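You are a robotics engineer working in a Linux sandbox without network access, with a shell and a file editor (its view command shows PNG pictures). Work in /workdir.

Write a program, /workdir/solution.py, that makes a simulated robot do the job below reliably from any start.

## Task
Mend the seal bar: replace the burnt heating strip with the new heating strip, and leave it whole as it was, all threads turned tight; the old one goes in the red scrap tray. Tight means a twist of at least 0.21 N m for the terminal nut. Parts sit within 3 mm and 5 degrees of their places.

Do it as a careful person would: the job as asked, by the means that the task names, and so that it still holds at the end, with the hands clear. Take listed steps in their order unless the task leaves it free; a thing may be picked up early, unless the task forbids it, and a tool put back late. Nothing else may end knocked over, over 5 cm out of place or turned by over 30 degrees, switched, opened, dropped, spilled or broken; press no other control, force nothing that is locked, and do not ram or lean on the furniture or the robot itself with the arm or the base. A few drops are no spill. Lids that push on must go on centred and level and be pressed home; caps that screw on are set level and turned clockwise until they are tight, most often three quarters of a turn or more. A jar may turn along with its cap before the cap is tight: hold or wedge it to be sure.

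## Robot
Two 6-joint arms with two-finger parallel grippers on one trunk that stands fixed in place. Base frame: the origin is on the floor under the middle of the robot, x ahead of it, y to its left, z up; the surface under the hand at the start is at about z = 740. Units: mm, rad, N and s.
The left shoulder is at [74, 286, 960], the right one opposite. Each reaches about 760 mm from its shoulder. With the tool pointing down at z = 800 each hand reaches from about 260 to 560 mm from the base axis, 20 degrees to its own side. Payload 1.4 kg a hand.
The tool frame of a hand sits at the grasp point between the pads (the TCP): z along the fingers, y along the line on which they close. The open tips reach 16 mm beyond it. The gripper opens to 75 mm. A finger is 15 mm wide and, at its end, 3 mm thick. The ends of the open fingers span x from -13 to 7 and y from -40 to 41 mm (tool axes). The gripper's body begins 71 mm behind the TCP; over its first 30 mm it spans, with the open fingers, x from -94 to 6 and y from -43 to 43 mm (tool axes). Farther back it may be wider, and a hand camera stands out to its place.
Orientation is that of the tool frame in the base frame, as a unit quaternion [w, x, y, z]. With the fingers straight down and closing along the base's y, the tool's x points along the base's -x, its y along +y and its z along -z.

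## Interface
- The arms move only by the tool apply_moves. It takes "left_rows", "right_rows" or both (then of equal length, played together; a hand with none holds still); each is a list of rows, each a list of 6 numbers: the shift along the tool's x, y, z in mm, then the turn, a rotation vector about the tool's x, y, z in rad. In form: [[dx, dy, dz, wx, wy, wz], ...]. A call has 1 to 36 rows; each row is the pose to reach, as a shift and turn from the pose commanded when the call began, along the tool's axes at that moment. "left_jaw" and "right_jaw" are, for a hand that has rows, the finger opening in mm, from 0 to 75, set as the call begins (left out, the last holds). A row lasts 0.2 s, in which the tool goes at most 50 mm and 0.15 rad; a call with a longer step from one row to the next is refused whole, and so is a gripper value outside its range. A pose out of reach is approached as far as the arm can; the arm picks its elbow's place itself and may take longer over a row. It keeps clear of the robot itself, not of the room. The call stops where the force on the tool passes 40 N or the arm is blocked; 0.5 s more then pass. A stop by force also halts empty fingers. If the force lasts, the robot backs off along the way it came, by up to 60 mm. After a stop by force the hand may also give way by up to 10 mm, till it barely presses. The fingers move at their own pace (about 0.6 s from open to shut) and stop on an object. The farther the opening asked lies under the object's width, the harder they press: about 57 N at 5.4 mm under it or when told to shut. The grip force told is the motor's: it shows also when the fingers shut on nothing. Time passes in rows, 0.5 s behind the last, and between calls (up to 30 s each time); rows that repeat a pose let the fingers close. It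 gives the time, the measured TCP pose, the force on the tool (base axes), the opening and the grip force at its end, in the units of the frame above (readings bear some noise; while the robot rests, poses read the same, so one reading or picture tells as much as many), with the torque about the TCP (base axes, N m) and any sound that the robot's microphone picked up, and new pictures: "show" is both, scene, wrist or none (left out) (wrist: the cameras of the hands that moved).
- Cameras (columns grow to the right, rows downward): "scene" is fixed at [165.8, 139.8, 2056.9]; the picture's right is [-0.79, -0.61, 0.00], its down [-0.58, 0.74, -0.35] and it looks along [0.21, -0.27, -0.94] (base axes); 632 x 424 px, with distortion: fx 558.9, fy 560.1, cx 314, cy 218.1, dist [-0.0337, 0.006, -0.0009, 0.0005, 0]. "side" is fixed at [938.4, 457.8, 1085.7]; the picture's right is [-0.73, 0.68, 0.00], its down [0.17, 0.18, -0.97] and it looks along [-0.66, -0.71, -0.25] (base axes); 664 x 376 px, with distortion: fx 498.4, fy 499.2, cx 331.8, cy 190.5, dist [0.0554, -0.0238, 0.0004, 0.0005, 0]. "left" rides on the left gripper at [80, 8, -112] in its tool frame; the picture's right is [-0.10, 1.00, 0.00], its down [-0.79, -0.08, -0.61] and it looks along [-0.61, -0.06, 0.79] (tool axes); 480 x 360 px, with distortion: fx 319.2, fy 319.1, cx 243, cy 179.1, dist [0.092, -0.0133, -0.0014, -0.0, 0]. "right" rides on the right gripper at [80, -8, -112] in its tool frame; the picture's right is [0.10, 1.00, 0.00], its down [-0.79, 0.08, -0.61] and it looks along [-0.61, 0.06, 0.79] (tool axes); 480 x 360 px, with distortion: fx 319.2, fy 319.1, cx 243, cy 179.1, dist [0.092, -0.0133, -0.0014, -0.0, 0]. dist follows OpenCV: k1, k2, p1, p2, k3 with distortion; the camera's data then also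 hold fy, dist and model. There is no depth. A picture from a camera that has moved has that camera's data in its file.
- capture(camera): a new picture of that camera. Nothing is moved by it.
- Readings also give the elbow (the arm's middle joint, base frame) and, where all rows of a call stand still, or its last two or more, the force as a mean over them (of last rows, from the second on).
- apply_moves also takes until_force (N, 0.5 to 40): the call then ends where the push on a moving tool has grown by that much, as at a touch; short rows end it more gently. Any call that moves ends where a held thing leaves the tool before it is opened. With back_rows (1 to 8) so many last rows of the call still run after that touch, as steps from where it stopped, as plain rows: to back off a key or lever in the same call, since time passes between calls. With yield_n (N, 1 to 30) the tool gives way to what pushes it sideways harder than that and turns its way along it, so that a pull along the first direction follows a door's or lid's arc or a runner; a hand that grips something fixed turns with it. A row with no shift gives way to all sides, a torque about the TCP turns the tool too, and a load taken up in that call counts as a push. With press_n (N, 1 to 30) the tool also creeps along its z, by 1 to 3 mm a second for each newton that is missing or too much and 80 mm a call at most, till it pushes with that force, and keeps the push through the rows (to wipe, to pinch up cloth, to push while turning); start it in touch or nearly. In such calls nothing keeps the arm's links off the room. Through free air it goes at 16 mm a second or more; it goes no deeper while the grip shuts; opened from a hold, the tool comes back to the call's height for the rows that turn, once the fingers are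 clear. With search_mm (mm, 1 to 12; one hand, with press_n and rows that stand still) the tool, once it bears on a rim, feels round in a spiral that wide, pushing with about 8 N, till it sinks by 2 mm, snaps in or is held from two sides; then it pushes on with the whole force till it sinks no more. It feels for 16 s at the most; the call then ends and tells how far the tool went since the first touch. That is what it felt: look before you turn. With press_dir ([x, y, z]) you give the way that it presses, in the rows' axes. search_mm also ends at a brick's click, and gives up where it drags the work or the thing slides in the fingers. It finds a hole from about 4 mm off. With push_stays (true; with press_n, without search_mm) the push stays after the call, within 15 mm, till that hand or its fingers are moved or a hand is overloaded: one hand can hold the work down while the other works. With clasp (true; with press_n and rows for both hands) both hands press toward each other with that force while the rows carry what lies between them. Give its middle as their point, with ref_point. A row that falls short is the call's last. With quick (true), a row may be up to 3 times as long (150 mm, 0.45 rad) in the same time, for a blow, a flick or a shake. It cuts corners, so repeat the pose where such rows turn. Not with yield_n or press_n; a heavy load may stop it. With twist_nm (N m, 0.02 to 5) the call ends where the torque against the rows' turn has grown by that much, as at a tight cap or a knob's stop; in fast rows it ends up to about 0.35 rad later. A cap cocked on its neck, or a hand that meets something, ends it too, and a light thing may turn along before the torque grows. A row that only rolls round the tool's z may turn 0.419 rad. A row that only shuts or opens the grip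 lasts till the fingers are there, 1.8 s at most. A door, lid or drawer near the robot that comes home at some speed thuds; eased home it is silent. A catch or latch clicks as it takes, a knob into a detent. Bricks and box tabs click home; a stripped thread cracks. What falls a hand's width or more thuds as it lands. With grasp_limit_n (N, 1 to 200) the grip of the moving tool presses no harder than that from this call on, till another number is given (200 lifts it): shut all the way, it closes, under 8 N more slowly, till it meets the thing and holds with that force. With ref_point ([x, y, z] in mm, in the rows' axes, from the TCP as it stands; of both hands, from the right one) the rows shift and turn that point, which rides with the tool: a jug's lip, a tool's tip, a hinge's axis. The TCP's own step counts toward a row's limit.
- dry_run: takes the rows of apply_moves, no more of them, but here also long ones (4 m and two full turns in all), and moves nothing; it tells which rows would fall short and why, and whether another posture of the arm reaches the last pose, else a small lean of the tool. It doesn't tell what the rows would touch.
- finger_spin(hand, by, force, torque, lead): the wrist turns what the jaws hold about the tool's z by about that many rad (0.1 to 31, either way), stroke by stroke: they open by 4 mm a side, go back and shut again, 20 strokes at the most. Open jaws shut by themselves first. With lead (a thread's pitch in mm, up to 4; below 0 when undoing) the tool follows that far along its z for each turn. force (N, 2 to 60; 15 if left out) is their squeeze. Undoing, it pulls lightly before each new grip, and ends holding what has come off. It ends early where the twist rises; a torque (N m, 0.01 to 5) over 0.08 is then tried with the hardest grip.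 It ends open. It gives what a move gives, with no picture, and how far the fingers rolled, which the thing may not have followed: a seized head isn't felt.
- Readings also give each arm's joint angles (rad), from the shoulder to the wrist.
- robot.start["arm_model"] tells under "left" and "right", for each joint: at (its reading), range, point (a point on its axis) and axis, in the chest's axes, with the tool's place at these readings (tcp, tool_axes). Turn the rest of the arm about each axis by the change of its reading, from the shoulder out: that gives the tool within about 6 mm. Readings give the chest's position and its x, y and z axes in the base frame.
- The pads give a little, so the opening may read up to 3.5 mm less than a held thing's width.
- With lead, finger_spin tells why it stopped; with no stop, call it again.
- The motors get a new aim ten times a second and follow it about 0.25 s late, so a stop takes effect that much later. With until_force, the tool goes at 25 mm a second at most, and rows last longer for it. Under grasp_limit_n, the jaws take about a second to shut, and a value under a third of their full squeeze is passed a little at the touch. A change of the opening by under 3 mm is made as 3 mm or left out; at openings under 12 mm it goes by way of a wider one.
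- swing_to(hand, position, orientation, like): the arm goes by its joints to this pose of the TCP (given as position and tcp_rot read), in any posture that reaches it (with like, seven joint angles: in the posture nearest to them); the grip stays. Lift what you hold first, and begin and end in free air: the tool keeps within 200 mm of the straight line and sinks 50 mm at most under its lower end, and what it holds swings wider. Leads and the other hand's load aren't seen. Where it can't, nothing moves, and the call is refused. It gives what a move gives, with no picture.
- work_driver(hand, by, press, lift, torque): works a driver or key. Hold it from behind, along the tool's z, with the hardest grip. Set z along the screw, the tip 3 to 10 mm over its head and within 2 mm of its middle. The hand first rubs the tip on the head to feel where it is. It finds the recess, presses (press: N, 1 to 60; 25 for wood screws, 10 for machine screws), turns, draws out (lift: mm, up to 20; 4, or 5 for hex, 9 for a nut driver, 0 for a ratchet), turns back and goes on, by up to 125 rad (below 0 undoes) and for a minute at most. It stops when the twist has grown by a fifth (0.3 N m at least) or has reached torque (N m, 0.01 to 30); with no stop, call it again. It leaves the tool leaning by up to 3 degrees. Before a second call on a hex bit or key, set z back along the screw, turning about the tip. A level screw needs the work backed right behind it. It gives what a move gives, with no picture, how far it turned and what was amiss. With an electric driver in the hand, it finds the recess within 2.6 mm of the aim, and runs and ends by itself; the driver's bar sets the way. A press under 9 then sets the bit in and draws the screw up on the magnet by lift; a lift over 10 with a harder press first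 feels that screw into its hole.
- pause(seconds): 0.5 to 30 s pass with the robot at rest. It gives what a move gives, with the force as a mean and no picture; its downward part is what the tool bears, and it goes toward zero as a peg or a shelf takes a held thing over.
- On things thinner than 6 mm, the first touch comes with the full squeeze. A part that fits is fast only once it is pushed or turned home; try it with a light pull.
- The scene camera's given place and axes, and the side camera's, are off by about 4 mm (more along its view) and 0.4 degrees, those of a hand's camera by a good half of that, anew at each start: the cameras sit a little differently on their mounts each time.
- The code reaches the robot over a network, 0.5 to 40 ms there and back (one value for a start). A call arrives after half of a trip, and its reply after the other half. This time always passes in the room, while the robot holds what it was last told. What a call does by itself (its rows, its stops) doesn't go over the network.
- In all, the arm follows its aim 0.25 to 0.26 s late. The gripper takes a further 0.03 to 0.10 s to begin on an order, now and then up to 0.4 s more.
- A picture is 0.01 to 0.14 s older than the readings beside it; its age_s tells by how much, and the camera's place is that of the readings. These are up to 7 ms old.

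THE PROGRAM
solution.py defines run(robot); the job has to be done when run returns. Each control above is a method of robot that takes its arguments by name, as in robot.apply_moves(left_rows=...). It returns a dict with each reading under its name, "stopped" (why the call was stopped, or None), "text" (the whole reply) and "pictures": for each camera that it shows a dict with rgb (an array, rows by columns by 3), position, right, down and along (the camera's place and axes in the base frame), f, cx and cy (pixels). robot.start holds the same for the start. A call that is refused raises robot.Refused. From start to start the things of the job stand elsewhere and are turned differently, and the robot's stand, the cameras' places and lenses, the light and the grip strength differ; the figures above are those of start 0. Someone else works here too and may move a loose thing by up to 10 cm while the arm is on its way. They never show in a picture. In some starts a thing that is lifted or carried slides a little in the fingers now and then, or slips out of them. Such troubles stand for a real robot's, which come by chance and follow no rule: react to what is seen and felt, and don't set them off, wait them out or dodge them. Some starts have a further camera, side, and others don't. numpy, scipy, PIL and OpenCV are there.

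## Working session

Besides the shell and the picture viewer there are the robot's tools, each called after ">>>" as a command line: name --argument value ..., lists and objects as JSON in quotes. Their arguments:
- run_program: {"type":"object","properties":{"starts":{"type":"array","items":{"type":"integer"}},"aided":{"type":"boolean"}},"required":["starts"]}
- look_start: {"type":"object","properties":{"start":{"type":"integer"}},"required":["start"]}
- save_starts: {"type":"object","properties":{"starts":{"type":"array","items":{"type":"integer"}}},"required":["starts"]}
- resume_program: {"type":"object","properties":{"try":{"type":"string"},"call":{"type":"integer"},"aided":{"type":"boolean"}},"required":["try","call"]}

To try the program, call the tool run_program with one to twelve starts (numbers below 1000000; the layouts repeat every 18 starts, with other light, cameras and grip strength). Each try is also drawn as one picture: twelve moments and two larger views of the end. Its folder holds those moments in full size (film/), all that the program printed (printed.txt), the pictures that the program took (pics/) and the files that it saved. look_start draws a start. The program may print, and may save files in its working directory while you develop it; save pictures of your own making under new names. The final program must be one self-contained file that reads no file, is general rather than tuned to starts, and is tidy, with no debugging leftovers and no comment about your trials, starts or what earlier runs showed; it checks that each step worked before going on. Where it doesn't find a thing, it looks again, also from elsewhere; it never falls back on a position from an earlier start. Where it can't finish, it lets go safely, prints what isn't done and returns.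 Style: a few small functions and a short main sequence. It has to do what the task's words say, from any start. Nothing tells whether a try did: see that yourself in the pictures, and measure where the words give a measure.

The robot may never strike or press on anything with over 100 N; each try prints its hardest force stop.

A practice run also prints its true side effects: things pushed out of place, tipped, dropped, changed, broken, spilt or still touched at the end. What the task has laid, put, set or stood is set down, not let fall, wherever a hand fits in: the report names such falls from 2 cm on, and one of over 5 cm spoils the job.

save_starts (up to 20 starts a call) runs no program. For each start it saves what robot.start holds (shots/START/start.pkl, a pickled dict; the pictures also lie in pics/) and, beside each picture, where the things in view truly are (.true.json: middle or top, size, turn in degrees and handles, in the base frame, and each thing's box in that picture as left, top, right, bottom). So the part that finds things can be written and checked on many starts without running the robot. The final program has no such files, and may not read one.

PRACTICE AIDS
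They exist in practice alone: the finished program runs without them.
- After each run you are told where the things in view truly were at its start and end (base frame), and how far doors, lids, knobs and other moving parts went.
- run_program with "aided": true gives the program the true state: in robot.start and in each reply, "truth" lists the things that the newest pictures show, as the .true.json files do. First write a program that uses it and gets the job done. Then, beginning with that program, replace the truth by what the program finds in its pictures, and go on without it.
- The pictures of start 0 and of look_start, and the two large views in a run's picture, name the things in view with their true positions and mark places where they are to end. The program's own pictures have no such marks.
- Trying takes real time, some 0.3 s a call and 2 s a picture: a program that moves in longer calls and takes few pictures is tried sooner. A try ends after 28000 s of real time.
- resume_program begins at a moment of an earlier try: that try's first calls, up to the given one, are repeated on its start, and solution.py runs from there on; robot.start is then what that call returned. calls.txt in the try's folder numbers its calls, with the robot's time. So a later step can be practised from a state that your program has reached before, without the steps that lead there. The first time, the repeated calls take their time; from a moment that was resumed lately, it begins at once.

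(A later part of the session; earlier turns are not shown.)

View /workdir/view/m89.jpg

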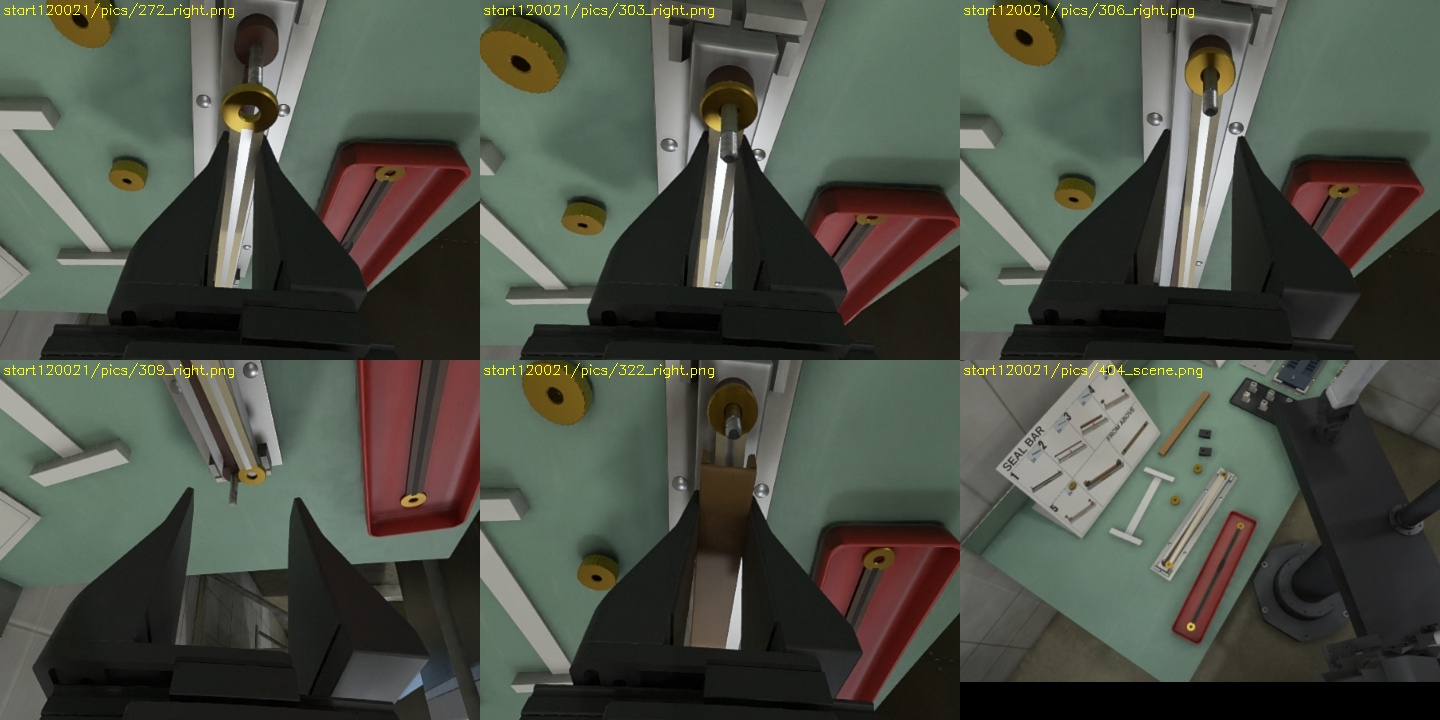

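View /workdir/view/m89b.png

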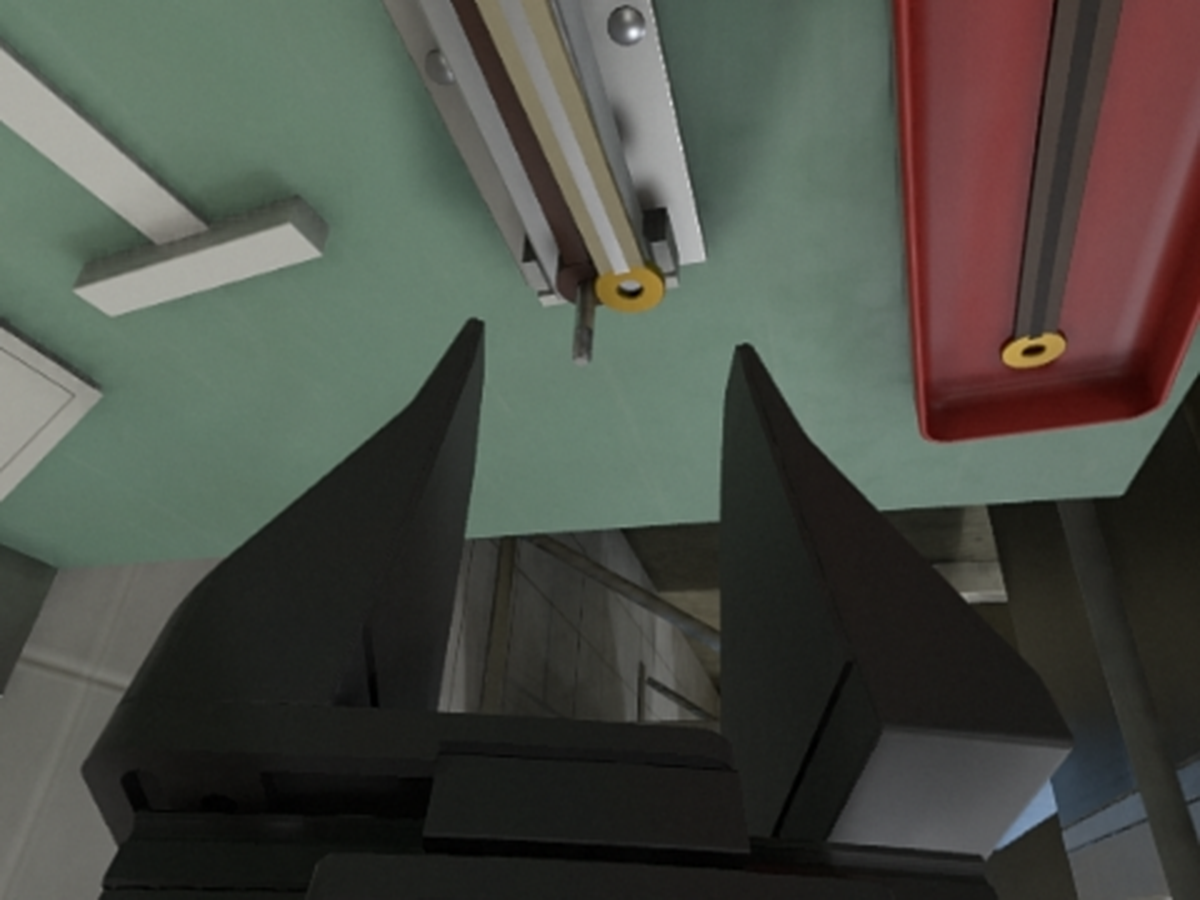

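```bash
cd /workdir/dev && sed -n 105,115p main.py; sed -n 300,430p main.py; sed -n 915,1122p main.py
```

```text
    """How far each cell of the map lies inside an area; negative outside."""
    return CELL * (distance_transform_edt(area) - distance_transform_edt(~area))


def leeway(*sigma):
    """The covariance of a pose, from three deviations in mm and three in degrees."""
    return np.diag(np.square(np.multiply(sigma, [1, 1, 1, *[np.pi / 180] * 3]))) + 1e-12 * np.eye(6)


def loose(mm, degrees):
    return leeway(mm, mm, 0.1, 0, 0, degrees)
def cast(camera, parts, xy):
    """The depth, tone and normal of what the rays through xy meet first."""
    rays = np.c_[xy, np.ones(len(xy))]
    depth, tones, normal = np.full(len(xy), 1e5), np.tile(tone(GREEN), (len(xy), 1)), np.zeros((len(xy), 3))
    for part in parts:
        T = inv(camera) @ part.place
        for solid in part.solids:
            c, hit = carry(T, solid.corners), np.arange(len(xy))
            if c[:, 2].min() > 1:
                span = c[:, :2] / c[:, 2:]
                hit = np.flatnonzero(((xy >= span.min(0)) & (xy <= span.max(0))).all(1))
            n = solid.planes[:, :3] @ T[:3, :3].T
            rate = rays[hit] @ n.T + 1e-12
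            t = (n @ T[:3, 3] - solid.planes[:, 3]) / rate
            entries = np.where(rate < 0, t, -np.inf)
            enter = entries.max(1)
            good = (enter < np.where(rate > 0, t, np.inf).min(1)) & (enter > 0) & (enter < depth[hit])
            hit, face = hit[good], entries.argmax(1)[good]
            depth[hit], tones[hit], normal[hit] = enter[good], solid.tones[face], n[face]
    return depth, tones, normal


class Outline:
    """The points on the edges of the movers that a view should show, with the change of colour expected at each."""

    def __init__(self, view, movers, others):
        rows = []
        for part in movers:
            T = inv(view.place) @ part.place
            rows.append(np.concatenate([solid.edges for solid in part.solids]) @ T[:3, :3].T)
            rows[-1][:, 0] += T[:3, 3]
        P, along, n1, n2 = np.concatenate(rows).transpose(1, 0, 2)
        front1, front2 = (P * n1).sum(1) < 0, (P * n2).sum(1) < 0
        keep = np.where((n1 * n2).sum(1) < 0.85, front1 | front2, front1 != front2) & (P[:, 2] > 30)
        keep[keep] = view.shows(P[keep, :2] / P[keep, 2:])
        P, along = P[keep], along[keep]
        xy = P[:, :2] / P[:, 2:]
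        step = (along[:, :2] - xy * along[:, 2:]) / P[:, 2:] * view.f
        across = unit(step[:, ::-1] * [1, -1])
        rays = np.concatenate([xy + across * s / view.f for s in (0, -1.5, 1.5)])
        depth, tones, normal = (np.split(a, 3) for a in cast(view.place, movers + others, rays))
        change = tones[2] - tones[1]
        keep = (depth[0] > P[:, 2] - 0.3) & (change.any(1) | (norm(np.cross(normal[1], normal[2]), axis=1) > 0.7))
        brighter = change.mean(1, keepdims=True)
        unsure = np.abs(brighter) < 0.45    # gloss and shade may make either side the brighter one
        seek, either = unit(change - np.where(unsure, 1, 0.8) * brighter), 0.6 * unsure[:, 0]
        contrast = 0.6 * (seek * change).sum(1) + 0.2 * either
        weight = np.minimum(norm(step, axis=1) / 5, 1) * np.minimum(contrast / 0.25, 1)
        self.view, self.P, self.xy, self.across, self.weight = view, P[keep], xy[keep], across[keep], weight[keep]
        self.seek, self.either = np.float32(seek / contrast[:, None])[keep], np.float32(either / contrast)[keep]

    def match(self, xy, blur, pick=slice(None)):
        """How much of the expected change the picture has at xy (guesses by points by 2)."""
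        across = np.float32(self.across[pick])
        slope = sum(self.view.sample(image, xy) * across[:, [k]] for k, image in enumerate(self.view.slope(blur)))
        either = np.abs(slope @ np.full(3, 1 / 3, "f")) * self.either[pick]
        return np.einsum("hnc,nc->hn", slope, self.seek[pick]) + either

    def motion(self, frame):
        """How the points move in the picture with shifts along and turns about the axes of the frame."""
        F = inv(self.view.place) @ frame
        axes, lever = F[:3, :3].T, self.P - F[:3, 3]
        d = np.stack([np.broadcast_to(a, lever.shape) for a in axes] + [np.cross(a, lever) for a in axes])
        return (d[..., :2] - self.xy * d[..., 2:]) / self.P[:, 2:]

    def measure(self, reach):
        """For each point, the pixels to the nearest fitting edge of the picture and how clear that edge is."""
        s = np.arange(-reach, reach + 0.1, 0.5)
        r = self.match(self.xy + s[:, None, None] * self.across / self.view.f, 0.7)
        peak = (r[1:-1] >= r[:-2]) & (r[1:-1] > r[2:])
        worth = np.where(peak, np.tanh(r[1:-1]), 0) * np.exp(-1.1 * (s[1:-1, None] / reach) ** 2)
        k, i = worth.argmax(0) + 1, np.arange(len(self.xy))
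        a, b, c = r[k - 1, i], r[k, i], r[k + 1, i]
        offset = s[k] + 0.25 * np.clip((a - c) / np.minimum(a - 2 * b + c, -1e-6), -1, 1)
        return offset, np.where(worth.max(0) > 0, np.clip(1.5 * np.tanh(b) - 0.3, 0, 1), 0)

    def guess(self, frame, root, tries):
        """The best of many random motions, refined on ever sharper pictures."""
        rng = np.random.default_rng(0)
        pick = rng.permutation(len(self.P))[:250]
        J, weight = np.tensordot(root.T, self.motion(frame)[:, pick], 1), self.weight[pick]
        pull = (J * self.across[pick]).sum(2) * self.view.f
        guesses = np.r_[np.zeros((1, 6)), rng.normal(size=(tries, 6)) * 1.2]
        for blur, scatter in ((3, 5), (3, 3), (3, 2), (1.5, 1.5), (1.5, 1), (1.5, 0.7), (0.7, 0.5), (0.7, 0.5)):
            r = np.tanh(np.maximum(self.match(self.xy[pick] + np.tensordot(guesses, J, 1), blur, pick), -0.2))
            score = r @ weight / weight.sum() - (0.003 + 0.6 / self.weight.sum()) * (guesses ** 2).sum(1)
            best = guesses[np.argsort(-score)[:30]]
            spread = np.linalg.cholesky(inv(pull @ pull.T / len(pick) * 4 / scatter ** 2 + np.eye(6) * 5 / scatter))
            guesses = np.r_[best, np.repeat(best, 15, 0) + rng.normal(size=(450, 6)) @ spread.T]
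        return root @ best[0]


def fit(view, movers, others, frame, doubt, tries=600):
    """Lays the outline of the movers on the picture, within the doubt about their pose along the axes of the frame.
    Gives the motion that does it, the share of the outline that was found and what that tells about the pose."""
    x, prior = np.zeros(6), inv(doubt)
    for reach in [0, 0] * (tries > 0) + [4, 3, 2.5, 2.5]:
        motion, here = frame @ pose(x[:3], x[3:]) @ inv(frame), frame @ pose(x[:3])
        outline = Outline(view, [part.moved(motion) for part in movers], others)
        if outline.weight.sum() < 6:
            return np.eye(4), 0.0, np.zeros((6, 6))
        if not reach:
            x += outline.guess(here, np.linalg.cholesky(doubt) * (0.4 if x.any() else 1), tries)
            continue
        offset, clear = outline.measure(reach)
        J, step = (outline.motion(here) * outline.across).sum(2).T * view.f, np.zeros(6)
        for _ in range(6):
            w = outline.weight * clear / (1 + ((offset - J @ step) / (reach / 4)) ** 2)
            info = J.T @ (J * w[:, None])
            step = np.linalg.solve(info + prior, J.T @ (w * offset) - prior @ x)
        x += step
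    share = outline.weight @ (clear * (np.abs(offset - J @ step) < 1.2)) / (outline.weight.sum() + 2)
    return frame @ pose(x[:3], x[3:]) @ inv(frame), share, info


def wary_fit(view, movers, others, frame, narrow, wide, margin):
    """The fit within the narrow doubt, unless one within the wide doubt finds more of the outline by the margin."""
    near = fit(view, movers, others, frame, narrow, 1000)
    far = fit(view, movers, others, frame, wide, 3000) if near[1] + margin < 0.8 else near
    return far if far[1] > near[1] + margin else near


def likely_places(view, movers, odds, backdrop=None):
    """Some places for the first mover at which a drawing of all the movers best explains how the picture differs from
    a backdrop, or from the bare bench. Each comes with its likeness, weighted by the odds of its cell of the map."""
    origin, middle = movers[0].place[:3, 3], np.average(MAP.reshape(-1, 2), 0, odds.ravel() ** 20)
    corners, by_hue = np.concatenate([part.corners() for part in movers]), np.eye(3) - 0.2
    size, level = int(norm(corners - origin, axis=1).max() / CELL) + 10, corners[:, 2].mean()
    rays = view.rays(level, middle + CELL * (np.indices((2 * size + 1,) * 2).transpose(1, 2, 0) - size))
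    behind = np.nan_to_num(backdrop(level)) @ by_hue if backdrop else np.zeros((*odds.shape, 3))
    change = np.nan_to_num(view.from_above(level)) @ by_hue - behind
                for part in movers:
                    part.place = motion @ part.place
                self.parts = others + movers
                return
        raise Mishap(f"the {movers[0].name} is not to be seen")

    def survey(self):
        for part in self.mounted:
            part.place = up(part.seat, TABLE)
        self.jig.place, self.tray.place, self.rest.place, self.new.place = (flat(z=TABLE + z) for z in (0, 0, 0, 14))
        views = list(self.overviews())
        for movers in [self.jig, *self.mounted], [self.tray], [self.new]:
            self.find(movers, views=views)
        self.find([self.rest], self.new.place, views)
        self.at_first = views, [part.at(part.place.copy()) for part in self.parts]
        self.chart(np.any([view.bare() for view in views], axis=0))

    def chart(self, bare):
        """Maps what is neither bare bench nor a known part. Where that is wide and not in front of the bench, it may
        be tall."""
        unknown = np.uint8(~bare & (self.heights() == TABLE))
        self.strange = cv2.morphologyEx(unknown, cv2.MORPH_OPEN, np.ones((3, 3))) > 0
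        tall = depth_in(self.strange & np.maximum.accumulate(depth_in(bare) > 10)) > 15
        for arm in self.arms:
            arm.hazards = np.maximum((depth_in(tall) + 55) / 40, 0) ** 2

    def look(self, arm, *targets):
        """Takes a picture by the hand, and by it corrects the arm, the bar, the targets and the load. Tells whether the
        bar was seen clearly."""
        arm.picture()
        firm = [part for part in self.mounted if part is self.bar or part in self.nuts and part not in targets]
        slack = [part for part in self.mounted if part not in firm and (part.tail or part not in targets)]
        clear = arm.orient([self.jig, *firm], slack, self.but(self.jig, *firm, *slack))
        if not arm.errors.errors:
            raise Mishap(f"the {arm.side} hand does not see the jig")
        if clear:
            centred = self.jig.place @ inv(self.bar.place)    # the bar has a little play in its jig
            motion = arm.sight([part.moved(centred) for part in firm], self.but(*firm), loose(0.8, 0.3), 0, CLEAR)
            for part in self.mounted if motion is not None else []:
                part.place = motion @ centred @ part.place
        for part in targets:
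            if part in self.clamps and part in self.mounted:
                swivels = [self.bar.place @ part.seat @ turn for turn in YAWS]
                part.place = self.likeliest(arm, part, self.doubt(part), swivels)[0]
            self.pin(arm, part, self.doubt(part), FAINT if part.fallen() else SEEN)
            if part in self.mounted:
                part.place[2, 3] = max(part.place[2, 3], TABLE + part.seat[2, 3])
        if arm.load:
            arm.sight_load(self.but(arm.load))
        return clear

    def doubt(self, part, mm=4):
        """How far a part may be from where it is thought to be."""
        if part in self.mounted and part in self.nuts:
            return leeway(0.5, 0.5, 2, 0, 0, 0)
        axes = block_diag(flat(yaw=heading_of(part.place))[:3, :3], part.place[:3, :3])
        if part in self.mounted and part is self.cover:
            return axes @ leeway(6, 1.5, 0.1, 0, 0, 0.7) @ axes.T
        if part.astray:
            return axes @ leeway(mm, mm, mm / 2, 8, *((3, 1.5) if part.tail else (8, 8))) @ axes.T
        return loose(1.5 if part in self.mounted else mm, 10 if part in self.clamps + self.nuts else 0.7)

    def likeliest(self, arm, part, doubt, guesses):
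        """The place near one of the guesses at which a part fits the hand's last picture best, and how well it does."""
        def tried(T):
            motion, share, _ = fit(arm.view, [part.at(T)], others, pose(T[:3, 3]), doubt)
            if part.tail:    # the more edges a guess explains, the better; it should neither float nor sink in
                share *= (Outline(arm.view, [part.at(motion @ T)], others).weight.sum() / 150) ** 0.3
                share -= np.clip(abs(self.hover(part, motion @ T)) / 35 - 0.05, 0, 0.25)
            return motion @ T, share - 0.03 * (part in self.mounted) * norm(gap(T, part.place)[3:])

        others = self.but(part) + arm.hand()
        return max(map(tried, guesses), key=lambda found: found[1])

    def pin(self, arm, part, doubt, least):
        """Corrects the place of a part by the hand's last picture."""
        motion = arm.sight([part], self.but(part), doubt, 600, least)
        part.lost = motion is None
        if part.lost:
            raise Mishap(f"the {part.name} is not seen at its place")
        part.place = motion @ part.place

    def vantages(self, arms, part, points, away):
        """Arms and their poses for a look at one of some points of a part, the best first. It shows best from its side,
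        except for the end of a long one."""
        heights, axis, views = self.heights(), part.place[:3, 2 if part in self.nuts else 0], []
        for arm, p, heading, lean in product(arms, carry(part.place, points), np.linspace(-1.2, 1.2, 5), LEANS[:5]):
            T = pinch(p, arm.bearing(p) + heading, lean) @ flat(30, 0, -away)
            askance = lean ** 4 if part.tail else 2 - 2 * abs(T[:3, 1] @ axis) + abs(lean - 0.5)
            views.append((arm.strain(T, heights) + askance + 0.6 * (arm.aside is not None) + self.whim(), arm, T))
        return [(arm, T) for cost, arm, T in sorted(views, key=lambda view: view[0]) if cost < np.inf]

    def peer(self, part, points):
        """Looks from some way off at one of some points of a part. Gives the arm."""
        for arm, T in self.vantages(self.arms, part, points, 100)[:3]:
            with suppress(Mishap):
                self.use(arm, T[:3, 3])
                arm.travel(T, jaw=45)
                self.look(arm)
                return arm
        raise Mishap(f"neither hand can look at the {part.name}")

    def hanging(self, part):
        """The ways in which a small part near a stud may hang aslant on its tip."""
        tips = [self.bar.place @ up(clamp.seat, STUD_TOP - 6 - clamp.seat[2, 3]) for clamp in self.clamps]
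        tips = [tip for tip in tips if not part.tail and norm((tip - part.place)[:2, 3]) < 50]
        angles = np.linspace(-0.6, 0.6, 5)
        return [tip @ flat(yaw=yaw) @ pose(turn=(roll, 0.65, 0)) for tip, yaw, roll in product(tips, angles, angles)]

    def examine(self, part):
        """Finds how a part lies that may have fallen over or onto something."""
        for least in SEEN, CLEAR if self.attempt < 3 else SEEN:
            arm = self.peer(part, [np.add(part.core, (0.85 * end * part.tail, 0, 0)) for end in ENDS])
            below = self.tops(carry(part.place, np.concatenate([solid.edges[:, 0] for solid in part.solids])), part)
            levels = np.unique(np.percentile(below, (10, 60, 97), method="nearest").round())
            middle = flat(*carry(part.place, part.core)[:2], 0, heading_of(part.place))
            guesses = [part.resting(middle @ turn @ rest @ pose(-np.array(part.core)), z)
                       for turn, rest, z in product(YAWS[:1] if part.tail else YAWS, part.rests, levels)]
            last, part.astray = part.place, False
            part.place, level_share = self.likeliest(arm, part, self.doubt(part, 7), guesses)
            if levels.max() > TABLE:
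                part.astray = True
                guesses = [last, part.place, *guesses, *self.hanging(part)]
                place, share = self.likeliest(arm, part, self.doubt(part, 7), guesses)
                part.astray = share > level_share + 0.08
                part.place = place if part.astray else part.place
            self.pin(arm, part, self.doubt(part, 7), least)

    def use(self, arm, p):
        """Clears the way for an arm to work at p. The first time, it learns its errors by looking at the jig."""
        self.withdraw(arm)
        arm.rise()
        if arm.aside is not None:
            arm.goto(arm.folded(np.clip(arm.bearing(p) * arm.axes[0, 2], 0, 1) * arm.axes[0, 2]), pace=45, jaw=45)
        arm.aside = None
        if not arm.errors.errors:
            for _, T in self.vantages([arm], self.bar, [(x, 0, 30) for x in (-130, 130)], 140)[:3]:
                with suppress(Mishap):
                    arm.travel(T)
                    return self.look(arm)

    # ------------------------------------------------------------ taking and putting

    def crowding(self, part, T):
        """How much stands where the fingers have to go to take the part, or between them."""
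        half = part.width(inv(part.place) @ T) / 2
        points = carry(T, [(x, side * y, z) for z in range(14, -70, -7) for x in (6, 0.9 * z - 21)
                           for y in np.linspace(half - 6, half + 15 - z / 4, 5) for side in ENDS])
        room = np.maximum(points[:, 2] - 3, part.corners()[:, 2].min() + 2) - self.tops(points, part)
        return np.sqrt(-0.5 * room[room < 0].sum())

    def plan(self, part, support, places):
        """The easiest way to move a part to one of the places on a support: its cost, the arm, the grip, the turn of
        the part and the number of the place."""
        def awkward(T, cramped):    # a long part had better not be swung round
            way, swing = norm((T - part.place)[:2, 3]), abs(T[:3, 0] @ part.place[:3, 1])
            return way / 1000 + (part.tail * swing / 35 if part.tail else 3 * cramped[cell_of(T[:3, 3])])

        def ranked(cramped):
            return sorted((awkward(T, cramped), k) for k, T in enumerate(places))

        heights, start, places = self.heights(part), part.upright(), [support.place @ place for place in places]
        best, ways = (np.inf,), {arm: ranked(self.cramped(arm)) for arm in self.arms}
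        grips = part.grips if support is self.bar or part in self.mounted else [*part.grips, *part.spare]
        for lean, arm, (point, heading) in product([*LEANS, *TILTS[:2]], self.arms, grips):
            grip = pinch(point, heading, lean)
            cost, turn = min(((arm.effort(start @ t @ grip, heights), t) for t in part.turns), key=lambda c: c[0])
            cost += lean ** 2 + 8 * (lean < 0) + 0.1 * (arm.aside is not None) + self.whim()
            cost += self.crowding(part, start @ turn @ grip)
            for way, k in ways[arm]:
                if cost + way >= best[0]:
                    break
                total = cost + way + arm.effort(places[k] @ grip, heights)
                if total < best[0]:
                    total += arm.route(start @ turn @ grip, places[k] @ grip, carry(inv(grip), part.spine))[0]
                best = min(best, (total, arm, grip, turn, k), key=lambda option: option[0])
        if best[0] == np.inf:
            raise Mishap(f"neither arm can move the {part.name}")
        return best

    def cost(self, part, support, places):
        with suppress(Mishap):
            return self.plan(part, support, places)[0]
        return np.inf

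    def approach(self, arm, part, grip, margin=16):
        """Brings the fingers to the part, looking on the way. They are open by a margin more than its width."""
        self.use(arm, part.place[:3, 3])
        high, arm.width = up(part.place @ grip @ flat(z=-40), 20), part.width(grip)
        arm.travel(up(high, max(0, TABLE + CARRY + 15 - high[2, 3])), jaw=arm.width + margin)
        self.look(arm, part)
        arm.home_in(up(part.place @ grip, 18), pace=20)
        self.look(arm, part)
        goal = part.place @ grip
        arm.goto(goal, pace=6)
        sag = gap(goal, arm.where())[2]
        if sag > 3:    # a stretched arm may come to rest too low
            arm.move(up(goal, 18), up(goal, sag - 1.5), pace=6)
        if sag < -15:
            arm.rise()
            raise Mishap(f"the fingers do not get down to the {part.name}")

    def take(self, arm, part, grip):
        self.approach(arm, part, grip, 10 if part.tail and self.crowding(part, part.place @ grip) > 1 else 16)
        arm.move(jaw=0)
        part.lost = not arm.pinches()
        if part.lost:
            raise Mishap(f"the fingers missed the {part.name}")
```

```bash
cd /workdir/dev && sed -n 1324,1345p main.py; echo ......; sed -n 1545,1690p main.py; cat dbg.py; cat sol.sh
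```

```text
            if self.cost(part, self.top, spots) + least + 3 < direct:
                self.transfer(part, self.top, spots)
        self.transfer(part, support, places)

    def park(self, part):
        """Lays a part on the bench. The cover may also go on the strip rest, beside the new strip."""
        self.retrieve(part)
        spots = self.spots(part)
        if part is self.cover:
            side = -np.sign((inv(self.rest.place) @ self.new.place)[1, 3])
            spots += [self.rest.place @ flat(0, 25 * side, 14) @ turn for turn in part.turns]
        self.transfer(part, self.top, spots)

    def scrapped(self):
        return not self.old.lost and (np.abs(carry(inv(self.tray.place), self.old.corners())) < (187, 39, 20)).all()

    def scrap(self):
        if not self.scrapped():
            self.retrieve(self.old)
            self.deliver(self.old, self.tray, flat(z=5))
        with suppress(Mishap):
            self.find([self.tray], self.tray.place)
......
        def backdrop(z):
            return first.from_above(z) - first.drawn(parts, first.rays(z))[0] + first.drawn(others, first.rays(z))[0]

        (firsts, parts), last, mounted, others = self.at_first, part.place, self.mounted, self.but(part)
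        self.mounted = [other for other in mounted if other is not part]
        odds = np.exp(-norm(MAP - last[:2, 3], axis=2) / 1200)
        for first, view in zip(firsts, self.overviews()):
            part.place = flat(z=TABLE)
            places = [place for likeness, place in likely_places(view, [part], odds, backdrop) if likeness > 0.5]
            for place in places[:2]:
                ray = carry(inv(view.place), place[:3, 3])
                depth = min(ray[2], *cast(view.place, others, ray[None, :2] / ray[2])[0])    # it may lie on something
                part.place = pose(carry(view.place, ray * depth / ray[2]), place[:3, :3])
                with suppress(Mishap):
                    return self.examine(part)
        self.mounted, part.place, part.lost, part.astray = mounted, last, False, False

    def retrieve(self, part):
        """Finds a part that has dropped, was moved or keeps giving trouble, and stands it upright. For that, the cover
        has to wait till the strip rest is free."""
        if part.lost or self.attempt > 1 and part not in self.mounted:
            self.track_down(part)
        if part not in self.mounted and self.on_stud(part):
            self.leave_on_stud(part)
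        if part is self.cover and self.new not in self.mounted:
            return
        for _ in range(5):
            if part.fallen() and len(part.rests) > 1:
                (self.roll if part.tail else self.tumble)(part)
        part.lost = part.place[2, 2] < 0.8
        if part.lost:
            raise Mishap(f"the {part.name} lies the wrong way up")

    def tumbles(self, arm, part):
        """The ways in which an arm can move a fallen part and turn it towards upright by leaning the hand: their cost,
        the arm, the grip and the part's new pose. What is then left to do should be easy to do from the new spot."""
        heights, spots = self.heights(part), [T for T in self.spots(part) if norm((T - self.jig.place)[:2, 3]) < 420]
        grips = [pinch((0, 0, 6), 0, tilt) for tilt in TILTS]
        efforts = np.array([[arm.effort(spot @ grip, heights) for spot in spots] for grip in grips])
        easy = (efforts < 1.5).T.reshape(-1, 16, len(TILTS))
        scope = np.maximum(easy * (TILTS[-1] - TILTS), np.roll(easy, 8, 1) * (TILTS - TILTS[0])).max(2)
        efforts += [(norm((spot - self.jig.place)[:2, 3]) / 400) ** 4 for spot in spots]
        sides = [(part.place @ flat(yaw=k * np.pi / 6))[:3, 1] for k in range(0, 12, 1 if part in self.nuts else 3)]
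        for side, before in product([side for side in sides if spots and abs(side[2]) < 0.7], TILTS):
            T = pinch(carry(part.place, part.core) - (0, 0, 4), np.arctan2(-side[0], side[1]), before)
            cost = arm.effort(T, heights) + self.crowding(part, T) + 10 * abs(side[2]) + self.whim()
            for after, effort in zip(TILTS, efforts):
                turned = pinch((0, 0, 0), 0, after) @ inv(T) @ part.place
                x, y, z = turned[:3, 2]
                slant = np.arccos(min(z, 1) if z > 0.54 else 0 if z > -0.3 else -1)    # once it has settled
                left = np.maximum(0, slant - np.roll(scope, -round(np.arctan2(y, x) * 8 / np.pi), 1).ravel())
                costs = cost + effort + 2.5 * slant + 4 * left
                yield costs.min(), arm, inv(part.place) @ T, spots[costs.argmin()] @ turned

    def tumble(self, part):
        options = [option for arm in self.arms for option in self.tumbles(arm, part) if option[0] < np.inf]
        if not options:
            raise Mishap(f"neither arm can pick up the {part.name}")
        _, arm, grip, goal = min(options, key=lambda option: option[0])
        part.refuge = self.top, part.resting(goal, TABLE)
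        self.take(arm, part, grip)
        self.put(arm, *part.refuge)

    def rub(self, arm, part, grip, way):
        """Presses the shut fingertips on a part, draws them through some shifts from a grip and finds it anew."""
        T = pose(way[0]) @ part.upright() @ grip
        tip = carry(T, [(0, 0, 14.7)])
        grip = inv(part.place) @ up(T, self.tops(tip, None)[0] - 1 - tip[0, 2])
        self.approach(arm, part, grip, -part.width(grip))
        part.lost = True
        touch = up(part.place @ grip, gap(arm.where(), part.place @ grip)[2])
        arm.move(*[pose(shift - way[0]) @ touch for shift in way[1:]], pace=5)
        part.place = flat(*way[-1][:2]) @ part.place
        self.track_down(part)

    def drag_clear(self, part, arm, grip, turn):
        """Draws a long part out of a gap in which the fingers would not get round it."""
        def cost(shift):
            line = np.concatenate([spine + share * shift for share in (0.5, 1)])
            blocked = (self.tops(line, part) > line[:, 2] + 2) | self.strange[cell_of(line)]
            T = pose(shift) @ part.upright() @ grip
            trouble = shift.any() * (0.5 + norm(shift) / 200 + blocked.sum() / 4)
            return self.crowding(part, T) + arm.effort(T, heights) + trouble

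        part.place, heights = part.place @ turn, self.heights(part)
        spine = carry(part.upright(), np.linspace(part.spine[0], part.spine[-1], 30))
        if self.crowding(part, part.upright() @ grip) > 1:
            ways = [flat(yaw=heading_of(part.place) + k * np.pi / 8)[:3, 0] for k in range(16)]
            shift = min((length * way for length in (0, 15, 30, 55, 85, 120) for way in ways), key=cost)
            if shift.any():
                self.rub(arm, part, grip, np.array([(0, 0, 0), (0, 0, -7), shift + 5 * unit(shift) - (0, 0, 7)]))

    def roll(self, cover):
        """Lays the fallen cover on the strip rest. Unless it is upright there, it is rolled on by a quarter turn."""
        arm, grip = self.transfer(cover, self.rest, [up(turn, 14) for turn in cover.turns])
        self.examine(cover)
        if cover.fallen():
            side = unit(cover.place[:3, :3] @ (0, 1, -1) * (1, 1, 0))
            edge = norm(cover.span * (side @ cover.place[:3, :3])) / 2 - (2.5 if cover.place[2, 2] > -0.7 else 1.5)
            arc = [side * (edge + s) - (0, 0, 1.5 + min(s * s / 45, 11)) for s in range(0, 28, 3)]
            self.rub(arm, cover, grip, [side * edge, *arc])

    def persist(self, step, *parts):
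        """Does a step. After a mishap it frees the hands and starts the step over."""
        for self.attempt in range(ATTEMPTS):
            try:
                if self.attempt:
                    self.free_hands()
                for arm in self.arms if self.attempt == 2 else []:
                    arm.rise()
                    arm.errors = Errors()
                return step(*parts)
            except Mishap as mishap:
                print(mishap)
        raise Mishap(f"giving up after {ATTEMPTS} attempts")


def steps_of(bench):
    steps = [("find the parts", bench.survey)]
    steps += [("take off a nut", bench.take_off, nut) for nut in bench.nuts]
    steps += [("take off a clamp", bench.park, clamp) for clamp in bench.clamps]
    steps += [("take off the cover", bench.park, bench.cover), ("scrap the burnt strip", bench.scrap)]
    steps += [("fit the new strip", bench.refit, bench.new), ("put the cover back", bench.refit, bench.cover)]
    steps += [("put a clamp back", bench.refit, clamp) for clamp in bench.clamps]
    for nut, clamp in zip(bench.nuts, bench.clamps):
        steps += [("put a nut back", bench.refit, nut), ("tighten it", bench.tighten, nut, clamp)]
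    return steps + [("check the cover", bench.check_cover)]


def run(robot):
    bench = Bench(robot)
    steps = steps_of(bench)
    try:
        while steps:
            bench.persist(*steps[0][1:])
            steps.pop(0)
    except (Mishap, robot.Refused) as mishap:
        print(f"{mishap}; not done:", ", ".join(step[0] for step in steps))
    for finish in bench.free_hands, bench.withdraw:
        with suppress(Mishap, robot.Refused):
            bench.persist(finish)
"dev wrapper: logging, overlays, checkpoints"
import sys,time,pickle,traceback
sys.path.insert(0,'/workdir/dev')
import main
from main import *
np.set_printoptions(suppress=True,precision=1,linewidth=220)
deg=np.radians
def overlay(view, movers, others=(), k=2, gain=0.7):
    o = Outline(view, list(movers), list(others))
    im = cv2.resize((255 * (view.rgb[..., ::-1] / 255) ** gain).astype(np.uint8), None, fx=k, fy=k, interpolation=cv2.INTER_CUBIC)
    if len(o.P):
        off, found = o.measure(2.5)
        for p, d, f in zip(view.pixels(o.xy), off, found):
            cv2.circle(im, tuple(np.round(((p + .5) * k - .5) * 8).astype(int)), 8, (255, 0, 0) if f > .4 and abs(d) < 1 else (0, 0, 255), -1, cv2.LINE_AA, 3)
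    return im
def six(v): return '(%.1f %.1f %.1f|%.1f %.1f %.1f)'%(*v[:3],*np.degrees(v[3:]))
def yaw_of(T): return np.degrees(np.arctan2(T[1,0],T[0,0]))
class Logged:
    def __init__(s, robot):
        s.robot, s.start, s.Refused, s.log, s.n = robot, robot.start, robot.Refused, [dict(call='start', r=robot.start,n=0)], 0
    def __getattr__(s, name):
        if name.startswith('__'): raise AttributeError(name)
        def f(**kw):
            r = getattr(s.robot, name)(**kw); s.n += 1
            s.log.append(dict(call=name, kw=kw, r=r, n=s.n))
            odd=[k for k in r if ' ' in k and not k.startswith(('left_','right_','chest','stops so far')) and 'joints allow' not in k]
            if r.get('stopped') or odd: say('  !!',s.n,(r.get('stopped') or '').split(';')[0],[(k,r[k]) for k in odd if not k.startswith('stopped')][:4])
            return r
        return f
    def __reduce__(s): return (type(None), ())
    def truths(s,*names):
        r=[l['r'] for l in s.log if 'truth' in l['r'] and l['r'].get('pictures')]
        return [(t['name'][:9],t.get('centre'),t.get('yaw'),t.get('tilt')) for t in r[-1]['truth'] if 'centre' in t and any(n in t['name'] for n in names)] if r else ''
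OUT=None;R=None;last={};FITS=[]
SOLIDS={'jig':'JIG','seal bar':'BAR','scrap tray':'TRAY','strip rest':'REST','new strip':'NEW_STRIP','burnt strip':'OLD_STRIP','cover':'COVER','end clamp':'CLAMP','terminal nut':'NUT','palm':'PALM','stand':'STAND'}
def slim(p): return (p.name+('' if p.name!='finger' else '+' if p.solids[0].corners[:,1].max()>1 else '-'),p.place.copy())
def fat(name,place): return Part(name,main.FINGERS[1 if name[-1]=='+' else -1] if name.startswith('finger') else getattr(main,SOLIDS[name]),place)
def records(run):
    log={l['n']:l['r'] for l in pickle.load(open(f'/workdir/runs/{run}/log.pkl','rb'))}
    for f in pickle.load(open(f'/workdir/runs/{run}/fits.pkl','rb')):
        r=log[f['n']];f=dict(f)
        if not r.get('pictures'): continue
        f['view']=View(list(r['pictures'].values())[0],f['place']);f['truth']=r.get('truth');f['camera']=list(r['pictures'])[0]
        f['movers']=[fat(*p) for p in f['movers']];f['others']=[fat(*p) for p in f['others']];yield f
def say(*a):
    print(*a,file=OUT,flush=True)
def patch(cls,name):
    def deco(f):
        old=getattr(cls,name)
        setattr(cls,name,lambda *a,**k:f(old,*a,**k))
    return deco
@patch(main,'fit')
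def _(old,view,movers,*a,**k):
    r=old(view,movers,*a,**k);last.setdefault('fits',[]).append((movers[0].name,r[1]))
    FITS.append(dict(n=R.n if R else 0,place=view.place.copy(),movers=[slim(p) for p in movers],others=[slim(p) for p in a[0]],args=a[1:],kw=k,result=r));return r
@patch(main,'search')
def _(old,view,movers,*a):
    rs=list(old(view,movers,*a));say('  search',movers[0].name,' | '.join('%.2f %s %.1f'%(w,(m@movers[0].place)[:3,3],yaw_of(m@movers[0].place)) for w,m in rs));return rs
@patch(main,'likely_places')
def _(old,view,movers,odds,backdrop=None):
    rs=list(old(view,movers,odds,backdrop))
    if backdrop: say('  changes',R.n,movers[0].name,' | '.join('%.2f %s %.0f'%(w,P[:2,3],yaw_of(P)) for w,P in rs))
    return rs
@patch(Arm,'orient')
def _(old,A,*a):
    T=A.where();n=len(last.setdefault('fits',[]));r=old(A,*a)
    if any(f[1] for f in last['fits'][n:]): last['line']+=' | jig '+'/'.join('%.2f'%f[1] for f in last['fits'][n:])+(' arm'+six(gap(A.where(),T)) if r else ' unclear')
    return r
@patch(Arm,'sight')
def _(old,A,movers,others,doubt,*a):
    T=A.where();m=old(A,movers,others,doubt,*a);sh=last['fits'][-1][1];P=movers[0].place
    if sh: last['line']+=' | %s %.2f'%(movers[0].name[:9],sh)+('' if m is None else ' %.1f %.1f %.1f %.1f°'%(*gap(m@P,P)[:3],np.degrees(gap(m@P,P)[5]))+(' pitch %.1f'%np.degrees((m@P)[2,0]) if abs((m@P)[2,0])>1e-3 else ''))
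    return m
@patch(Arm,'sight_load')
def _(old,A,others):
    F=flat(z=12);H=A.gripped;n=len(last['fits']);alone=last.get('line') is None
    if alone: last['line']=''
    try: old(A,others)
    finally:
        last['line']+=' | load '+'/'.join('%.2f'%f[1] for f in last['fits'][n:])+six(gap(inv(F)@A.hold@inv(H)@F,np.eye(4)))
        if alone: say('  held',R.n,last['line']);last['line']=None;cv2.imwrite(f'ov_{R.n:03d}.jpg',overlay(A.view,[A.load],A.hand()))
@patch(Bench,'check_far_end')
def _(old,B,part):
    try: return old(B,part)
    finally:
        fs=[f for f in FITS[-2:] if f['movers'][0][0]==part.name]
        say('  far end',' | '.join('%.2f %s'%(f['result'][1],carry(inv(part.place)@f['result'][0]@part.place,(part.tail,0,0))-(part.tail,0,0)) for f in fs))
@patch(Arm,'picture')
def _(old,A):
    m=A.mount;old(A);last['view']=v=A.view
    if not A.errors.errors: say('  fingers %.2f'%last['fits'][-1][1],six(gap(A.mount,m)))
    return v
@patch(Bench,'look')
def _(old,B,A,*t,**k):
    last['line']=''
    try: return old(B,A,*t,**k)
    finally:
        if A.load:
            P=inv(B.bar.place)@A.load.place;e={'new strip':-158,'cover':-144}.get(A.load.name,0)
            if abs(P[1,3])<10: last['line']+=' at %s'%carry(P,(e,0,0))+(' far %s'%carry(P,(-e,0,0)) if e else '')
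        say('  look',R.n,last['line']+'');last['line']=None;cv2.imwrite(f'ov_{R.n:03d}.jpg',overlay(last['view'],B.parts,A.hand()))
@patch(Arm,'move')
def _(old,A,*g,**k):
    try: return old(A,*g,**k)
    finally:
        r=R.log[-1]['r']
        if VERBOSE and k.get('pace')!=4 and (k.get('pace',35)<8 or len(g)>2 or not g or VERBOSE>1) and A.side+'_opening' in r:
            say('    move',R.n,A.side[0],six(gap(A.where(),g[-1])) if g else '','F',np.array(r[A.side+'_ft_force']),'M %.2f jaw %.1f'%(A.twist,A.opening))
@patch(Bench,'plan')
def _(old,B,part,support,places):
    t=time.time();c,A,grip,turn,k=r=old(B,part,support,places);P=support.place@places[k]
    say('  plan %.1fs cost %.1f'%(time.time()-t,c),A.side,'lean %.0f'%np.degrees(np.arccos(-grip[2,2])),'grip',grip[:3,3],'to',P[:3,3],'%.0f'%yaw_of(P));return r
@patch(Bench,'face')
def _(old,B,nut,way):
    A,g=r=old(B,nut,way);say('  face',A.side,'lean %.0f'%np.degrees(np.arccos(-g[0][2,2])),len(g));return r
VERBOSE=1
def _mishap(self,*a):
    Exception.__init__(self,*a);say('  MISHAP',R.n,*a,'<'.join(f.name for f in traceback.extract_stack()[-2:-9:-1] if f.filename.endswith('main.py')))
Mishap.__init__=_mishap
@patch(Bench,'offset')
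def _(old,B,part,seat):
    P=inv(B.bar.place@seat)@part.place;say('    at',old(B,part,seat),carry(P,(part.tail,0,0)) if part.tail else '');return old(B,part,seat)
def lie(P): return '%s yaw %.0f z-axis %s'%(P[:3,3],yaw_of(P),np.round(P[:3,2]*100).astype(int))
@patch(Bench,'likeliest')
def _(old,B,A,part,*a):
    n0=len(FITS);r=old(B,A,part,*a);best={}
    for f in FITS[n0:]:
        z=f['movers'][0][1][2,:3];k='U' if z[2]>.9 else 'D' if z[2]<-.9 else 'L' if z[1]>.9 else 'R' if z[1]<-.9 else 'E' if abs(z[0])>.9 else 'T';best[k]=max(best.get(k,0),f['result'][1])
    del FITS[n0:];last['ways']=last.get('ways','')+' {'+' '.join('%s%.0f'%(k,v*100) for k,v in best.items())+'}';return r
@patch(Bench,'pin')
def _(old,B,A,part,*a):
    ways=last.pop('ways','')
    if last.get('line') is not None: return old(B,A,part,*a)
    last['line']=''
    try: return old(B,A,part,*a)
    finally:
        say('  pin',R.n,last['line'],lie(part.place),'astray'*int(part.astray),ways,R.truths(part.name[:3] if part.tail>150 else part.name[-4:]));last['line']=None
        cv2.imwrite(f'ov_{R.n:03d}.jpg',overlay(A.view,B.parts,A.hand()))
@patch(Bench,'take')
def _(old,B,A,part,grip):
    if part.fallen() and not part.tail:
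        G=part.refuge[0].place@part.refuge[1];say('  tumble',A.side,'lean %.0f -> %.0f'%tuple(np.degrees(np.arcsin((P@grip)[2,0]*-1)) for P in (part.place,G)),'to',lie(G))
    return old(B,A,part,grip)
View.__getstate__=lambda v:{k:x for k,x in v.__dict__.items() if k not in ('rgb','slopes')}
def _set(v,d): v.__dict__.update(d,rgb=d['pic']['rgb'].astype(np.float32),slopes={})
View.__setstate__=_set
def refresh(B):
    if isinstance(B.at_first[0],View): B.at_first=[B.at_first[0]]*3,B.at_first[1]
    F=Bench(type('X',(),dict(start=pickle.load(open('/workdir/shots/0/start.pkl','rb')))))
    def allparts(b): return [b.jig,b.bar,b.tray,b.rest,b.new,b.old,b.cover,*b.clamps,*b.nuts]
    for p,f in zip(allparts(B),allparts(F)): p.__dict__.update({k:v for k,v in f.__dict__.items() if k!='place' and (k not in ('lay','refuge','lost','astray','undone') or k not in p.__dict__)})
    for o,f in [(B,F),*zip(B.arms,F.arms)]: o.__dict__.update({k:v for k,v in f.__dict__.items() if k not in o.__dict__})
    B.arms[1].other,B.arms[0].other=B.arms
    return B
def go(robot,resume=None,until=None,extra=None,back=0,drops=(),carried=0.25):
    global OUT,R,DICE
    DICE=np.random.default_rng(int(sum(p['rgb'].sum() for p in robot.start.get('pictures',{}).values()))+len(drops))
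    OUT=open('dbg.txt','w');R=robot=Logged(robot);first=0
    try:
        if resume:
            R.n=resume[1];first,B=pickle.load(open('/workdir/runs/%s/ck_%d.pkl'%resume,'rb'));B.robot=R;first-=back
            for A in B.arms:
                A.robot=R
                if 'tucked' in A.__dict__: A.aside=0 if A.__dict__.pop('tucked') else None
            refresh(B)
        else: B=Bench(R)
        steps=steps_of(B)
        for k in range(first,until or len(steps)):
            name,step,*parts=steps[k];say('STEP',k,name,'n=%d t=%.0f'%(R.n,R.log[-1]['r'].get('t',0)))
            last['drop']=k in drops and ('carry' if DICE.random()<carried else 'rise')
            B.persist(step,*parts)
            say('  truth',R.truths('heating','cover','end clamp','terminal'))
            for A in B.arms: A.view=None
            pickle.dump((k+1,B),open(f'ck_{R.n}.pkl','wb'))
        if extra: extra(B)
        else: B.withdraw()
        say('DONE')
    except Exception as e:
        say(traceback.format_exc());print('FAILED',repr(e))
    finally:
        pickle.dump(R.log,open('log.pkl','wb'));pickle.dump(FITS,open('fits.pkl','wb'))
TRACE=0
def trace(A,what):
    if TRACE:
        r=R.capture(camera=A.side);cv2.imwrite(f'tr_{R.n:03d}.jpg',r['pictures'][A.side]['rgb'][...,::-1])
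        say('    trace',R.n,what,'tip z %.1f'%carry(A.where(),(0,0,14.7))[2],R.truths('end clamp','terminal'))
@patch(Bench,'stroke')
def _(old,B,A,*a,**k):
    r=old(B,A,*a,**k);trace(A,'stroke');return r
@patch(Bench,'swing_back')
def _(old,B,A,*a,**k):
    r=old(B,A,*a,**k);trace(A,'back');return r
@patch(Bench,'creep')
def _(old,B,A,*a,**k):
    r=old(B,A,*a,**k)
    if r: trace(A,'crept')
    return r

def touch(B):
    "how deep are the fingertips truly"
    nut=B.nuts[0]
    for A in B.arms:
        for lean in deg([0,30]):
            H=B.heights()
            c=[(A.strain(T,H)+min(abs(norm(s[:2,3]-e[:2])-80)+abs(gap(s,flat(yaw=np.arctan2(*(e-s[:3,3])[1::-1])))[5])*60 for e in carry(B.bar.place,[(-140,0,0),(140,0,0)]))/20,T) for s in B.spots(nut) if norm(s[:2,3]-B.bar.place[:2,3])<260 for T in [s@pinch((0,0,0),0,lean)]]
            cost,T=min(c,key=lambda x:x[0])
            if cost>4: continue
            B.use(A,T[:3,3]);A.goto(up(T,110),jaw=30);B.look(A);A.goto(up(T,25));B.look(A)
            zs=[]
            for z in (8,6,4,2,0,-2,-4,-6):
                A.move(up(T,z),pace=2);zs.append(carry(A.where(),(-1.2+6.1*lean,0,14.7))[2]-TABLE)
            B.look(A)
            say('TOUCH',A.side,'lean %.0f'%np.degrees(lean),np.array(zs),'seen',np.array([min(p.corners()[:,2]) for p in A.hand()[:2]])-TABLE,'F',R.log[-2]['r'][A.side+'_ft_force'])
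            A.rise()
    B.withdraw()

def drop(A):
    last['drop']=None;P=A.load.place
    for jaw in (A.opening+3.5,0): A.read(R.apply_moves(**{A.side+'_rows':[[0]*6],A.side+'_jaw':float(jaw)}))
    R.pause(seconds=2);R.capture(camera='scene')
    say('  DROP',A.load.name,'at',P[:3,3],'->',R.truths(A.load.name[:3] if A.load.tail>150 else A.load.name[-4:]));raise Mishap('dropped')
@patch(Arm,'rise')
def _(old,A,**k):
    if A.load and last.get('drop')=='rise':
        A.move(up(A.where(),DICE.uniform(28,50)),pace=7);drop(A)
    return old(A,**k)
@patch(Arm,'goto')
def _(old,A,*g,**k):
    if A.load and last.get('drop')=='carry':
        path=A.track(g,20);A.send(A.led(path[:int(DICE.uniform(0,1)*len(path))+1]));drop(A)
    return old(A,*g,**k)
@patch(Bench,'rub')
def _(old,B,A,part,grip,way):
    say('  drag',R.n,A.side,part.name,np.array(way[0]),np.array(way[-1]));return old(B,A,part,grip,way)

def true_shift():
    tr={t['name'][:3]:t for t in R.log[-1]['r'].get('truth') or []}
    if 'non' not in tr or 'sea' not in tr: return None
    return np.subtract(tr['non']['centre'],tr['sea']['centre'])
@patch(Bench,'cover_shift')
def _(old,B):
    s=old(B);t=true_shift();A=[a for a in B.arms if a.aside is None][0];C=inv(B.bar.place)@A.view.place
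    say('  SHIFT',R.n,'%.1f'%s,'true',None if t is None else t@B.bar.place[:3,:3],A.side,'cam',C[:3,3]);return s
def slides(B):
    B.cover_shift()
    for by in 3,-3:
        B.slide_cover(by);B.slide_cover(-B.cover_shift());B.cover_shift()

@patch(Arm,'home_in')
def _(old,A,goal,**k):
    n=R.n;r=old(A,goal,**k)
    if R.n>n+1: say('  HOME',R.n,R.n-n,six(gap(A.where(),goal)))
    return r
@patch(Bench,'bar_raised')
def _(old,B,A,h):
    r=old(B,A,h);say('  RAISED',R.n,r,'%.1f'%h,' '.join('%.2f'%f[1] for f in last['fits'][-3:]),R.truths('seal bar','terminal'));return r
#!/bin/bash
cat > /workdir/solution.py <<X
import sys
sys.path.insert(0,'/workdir/dev')
import dbg
def run(robot):
    dbg.go(robot$1)
X
date
```

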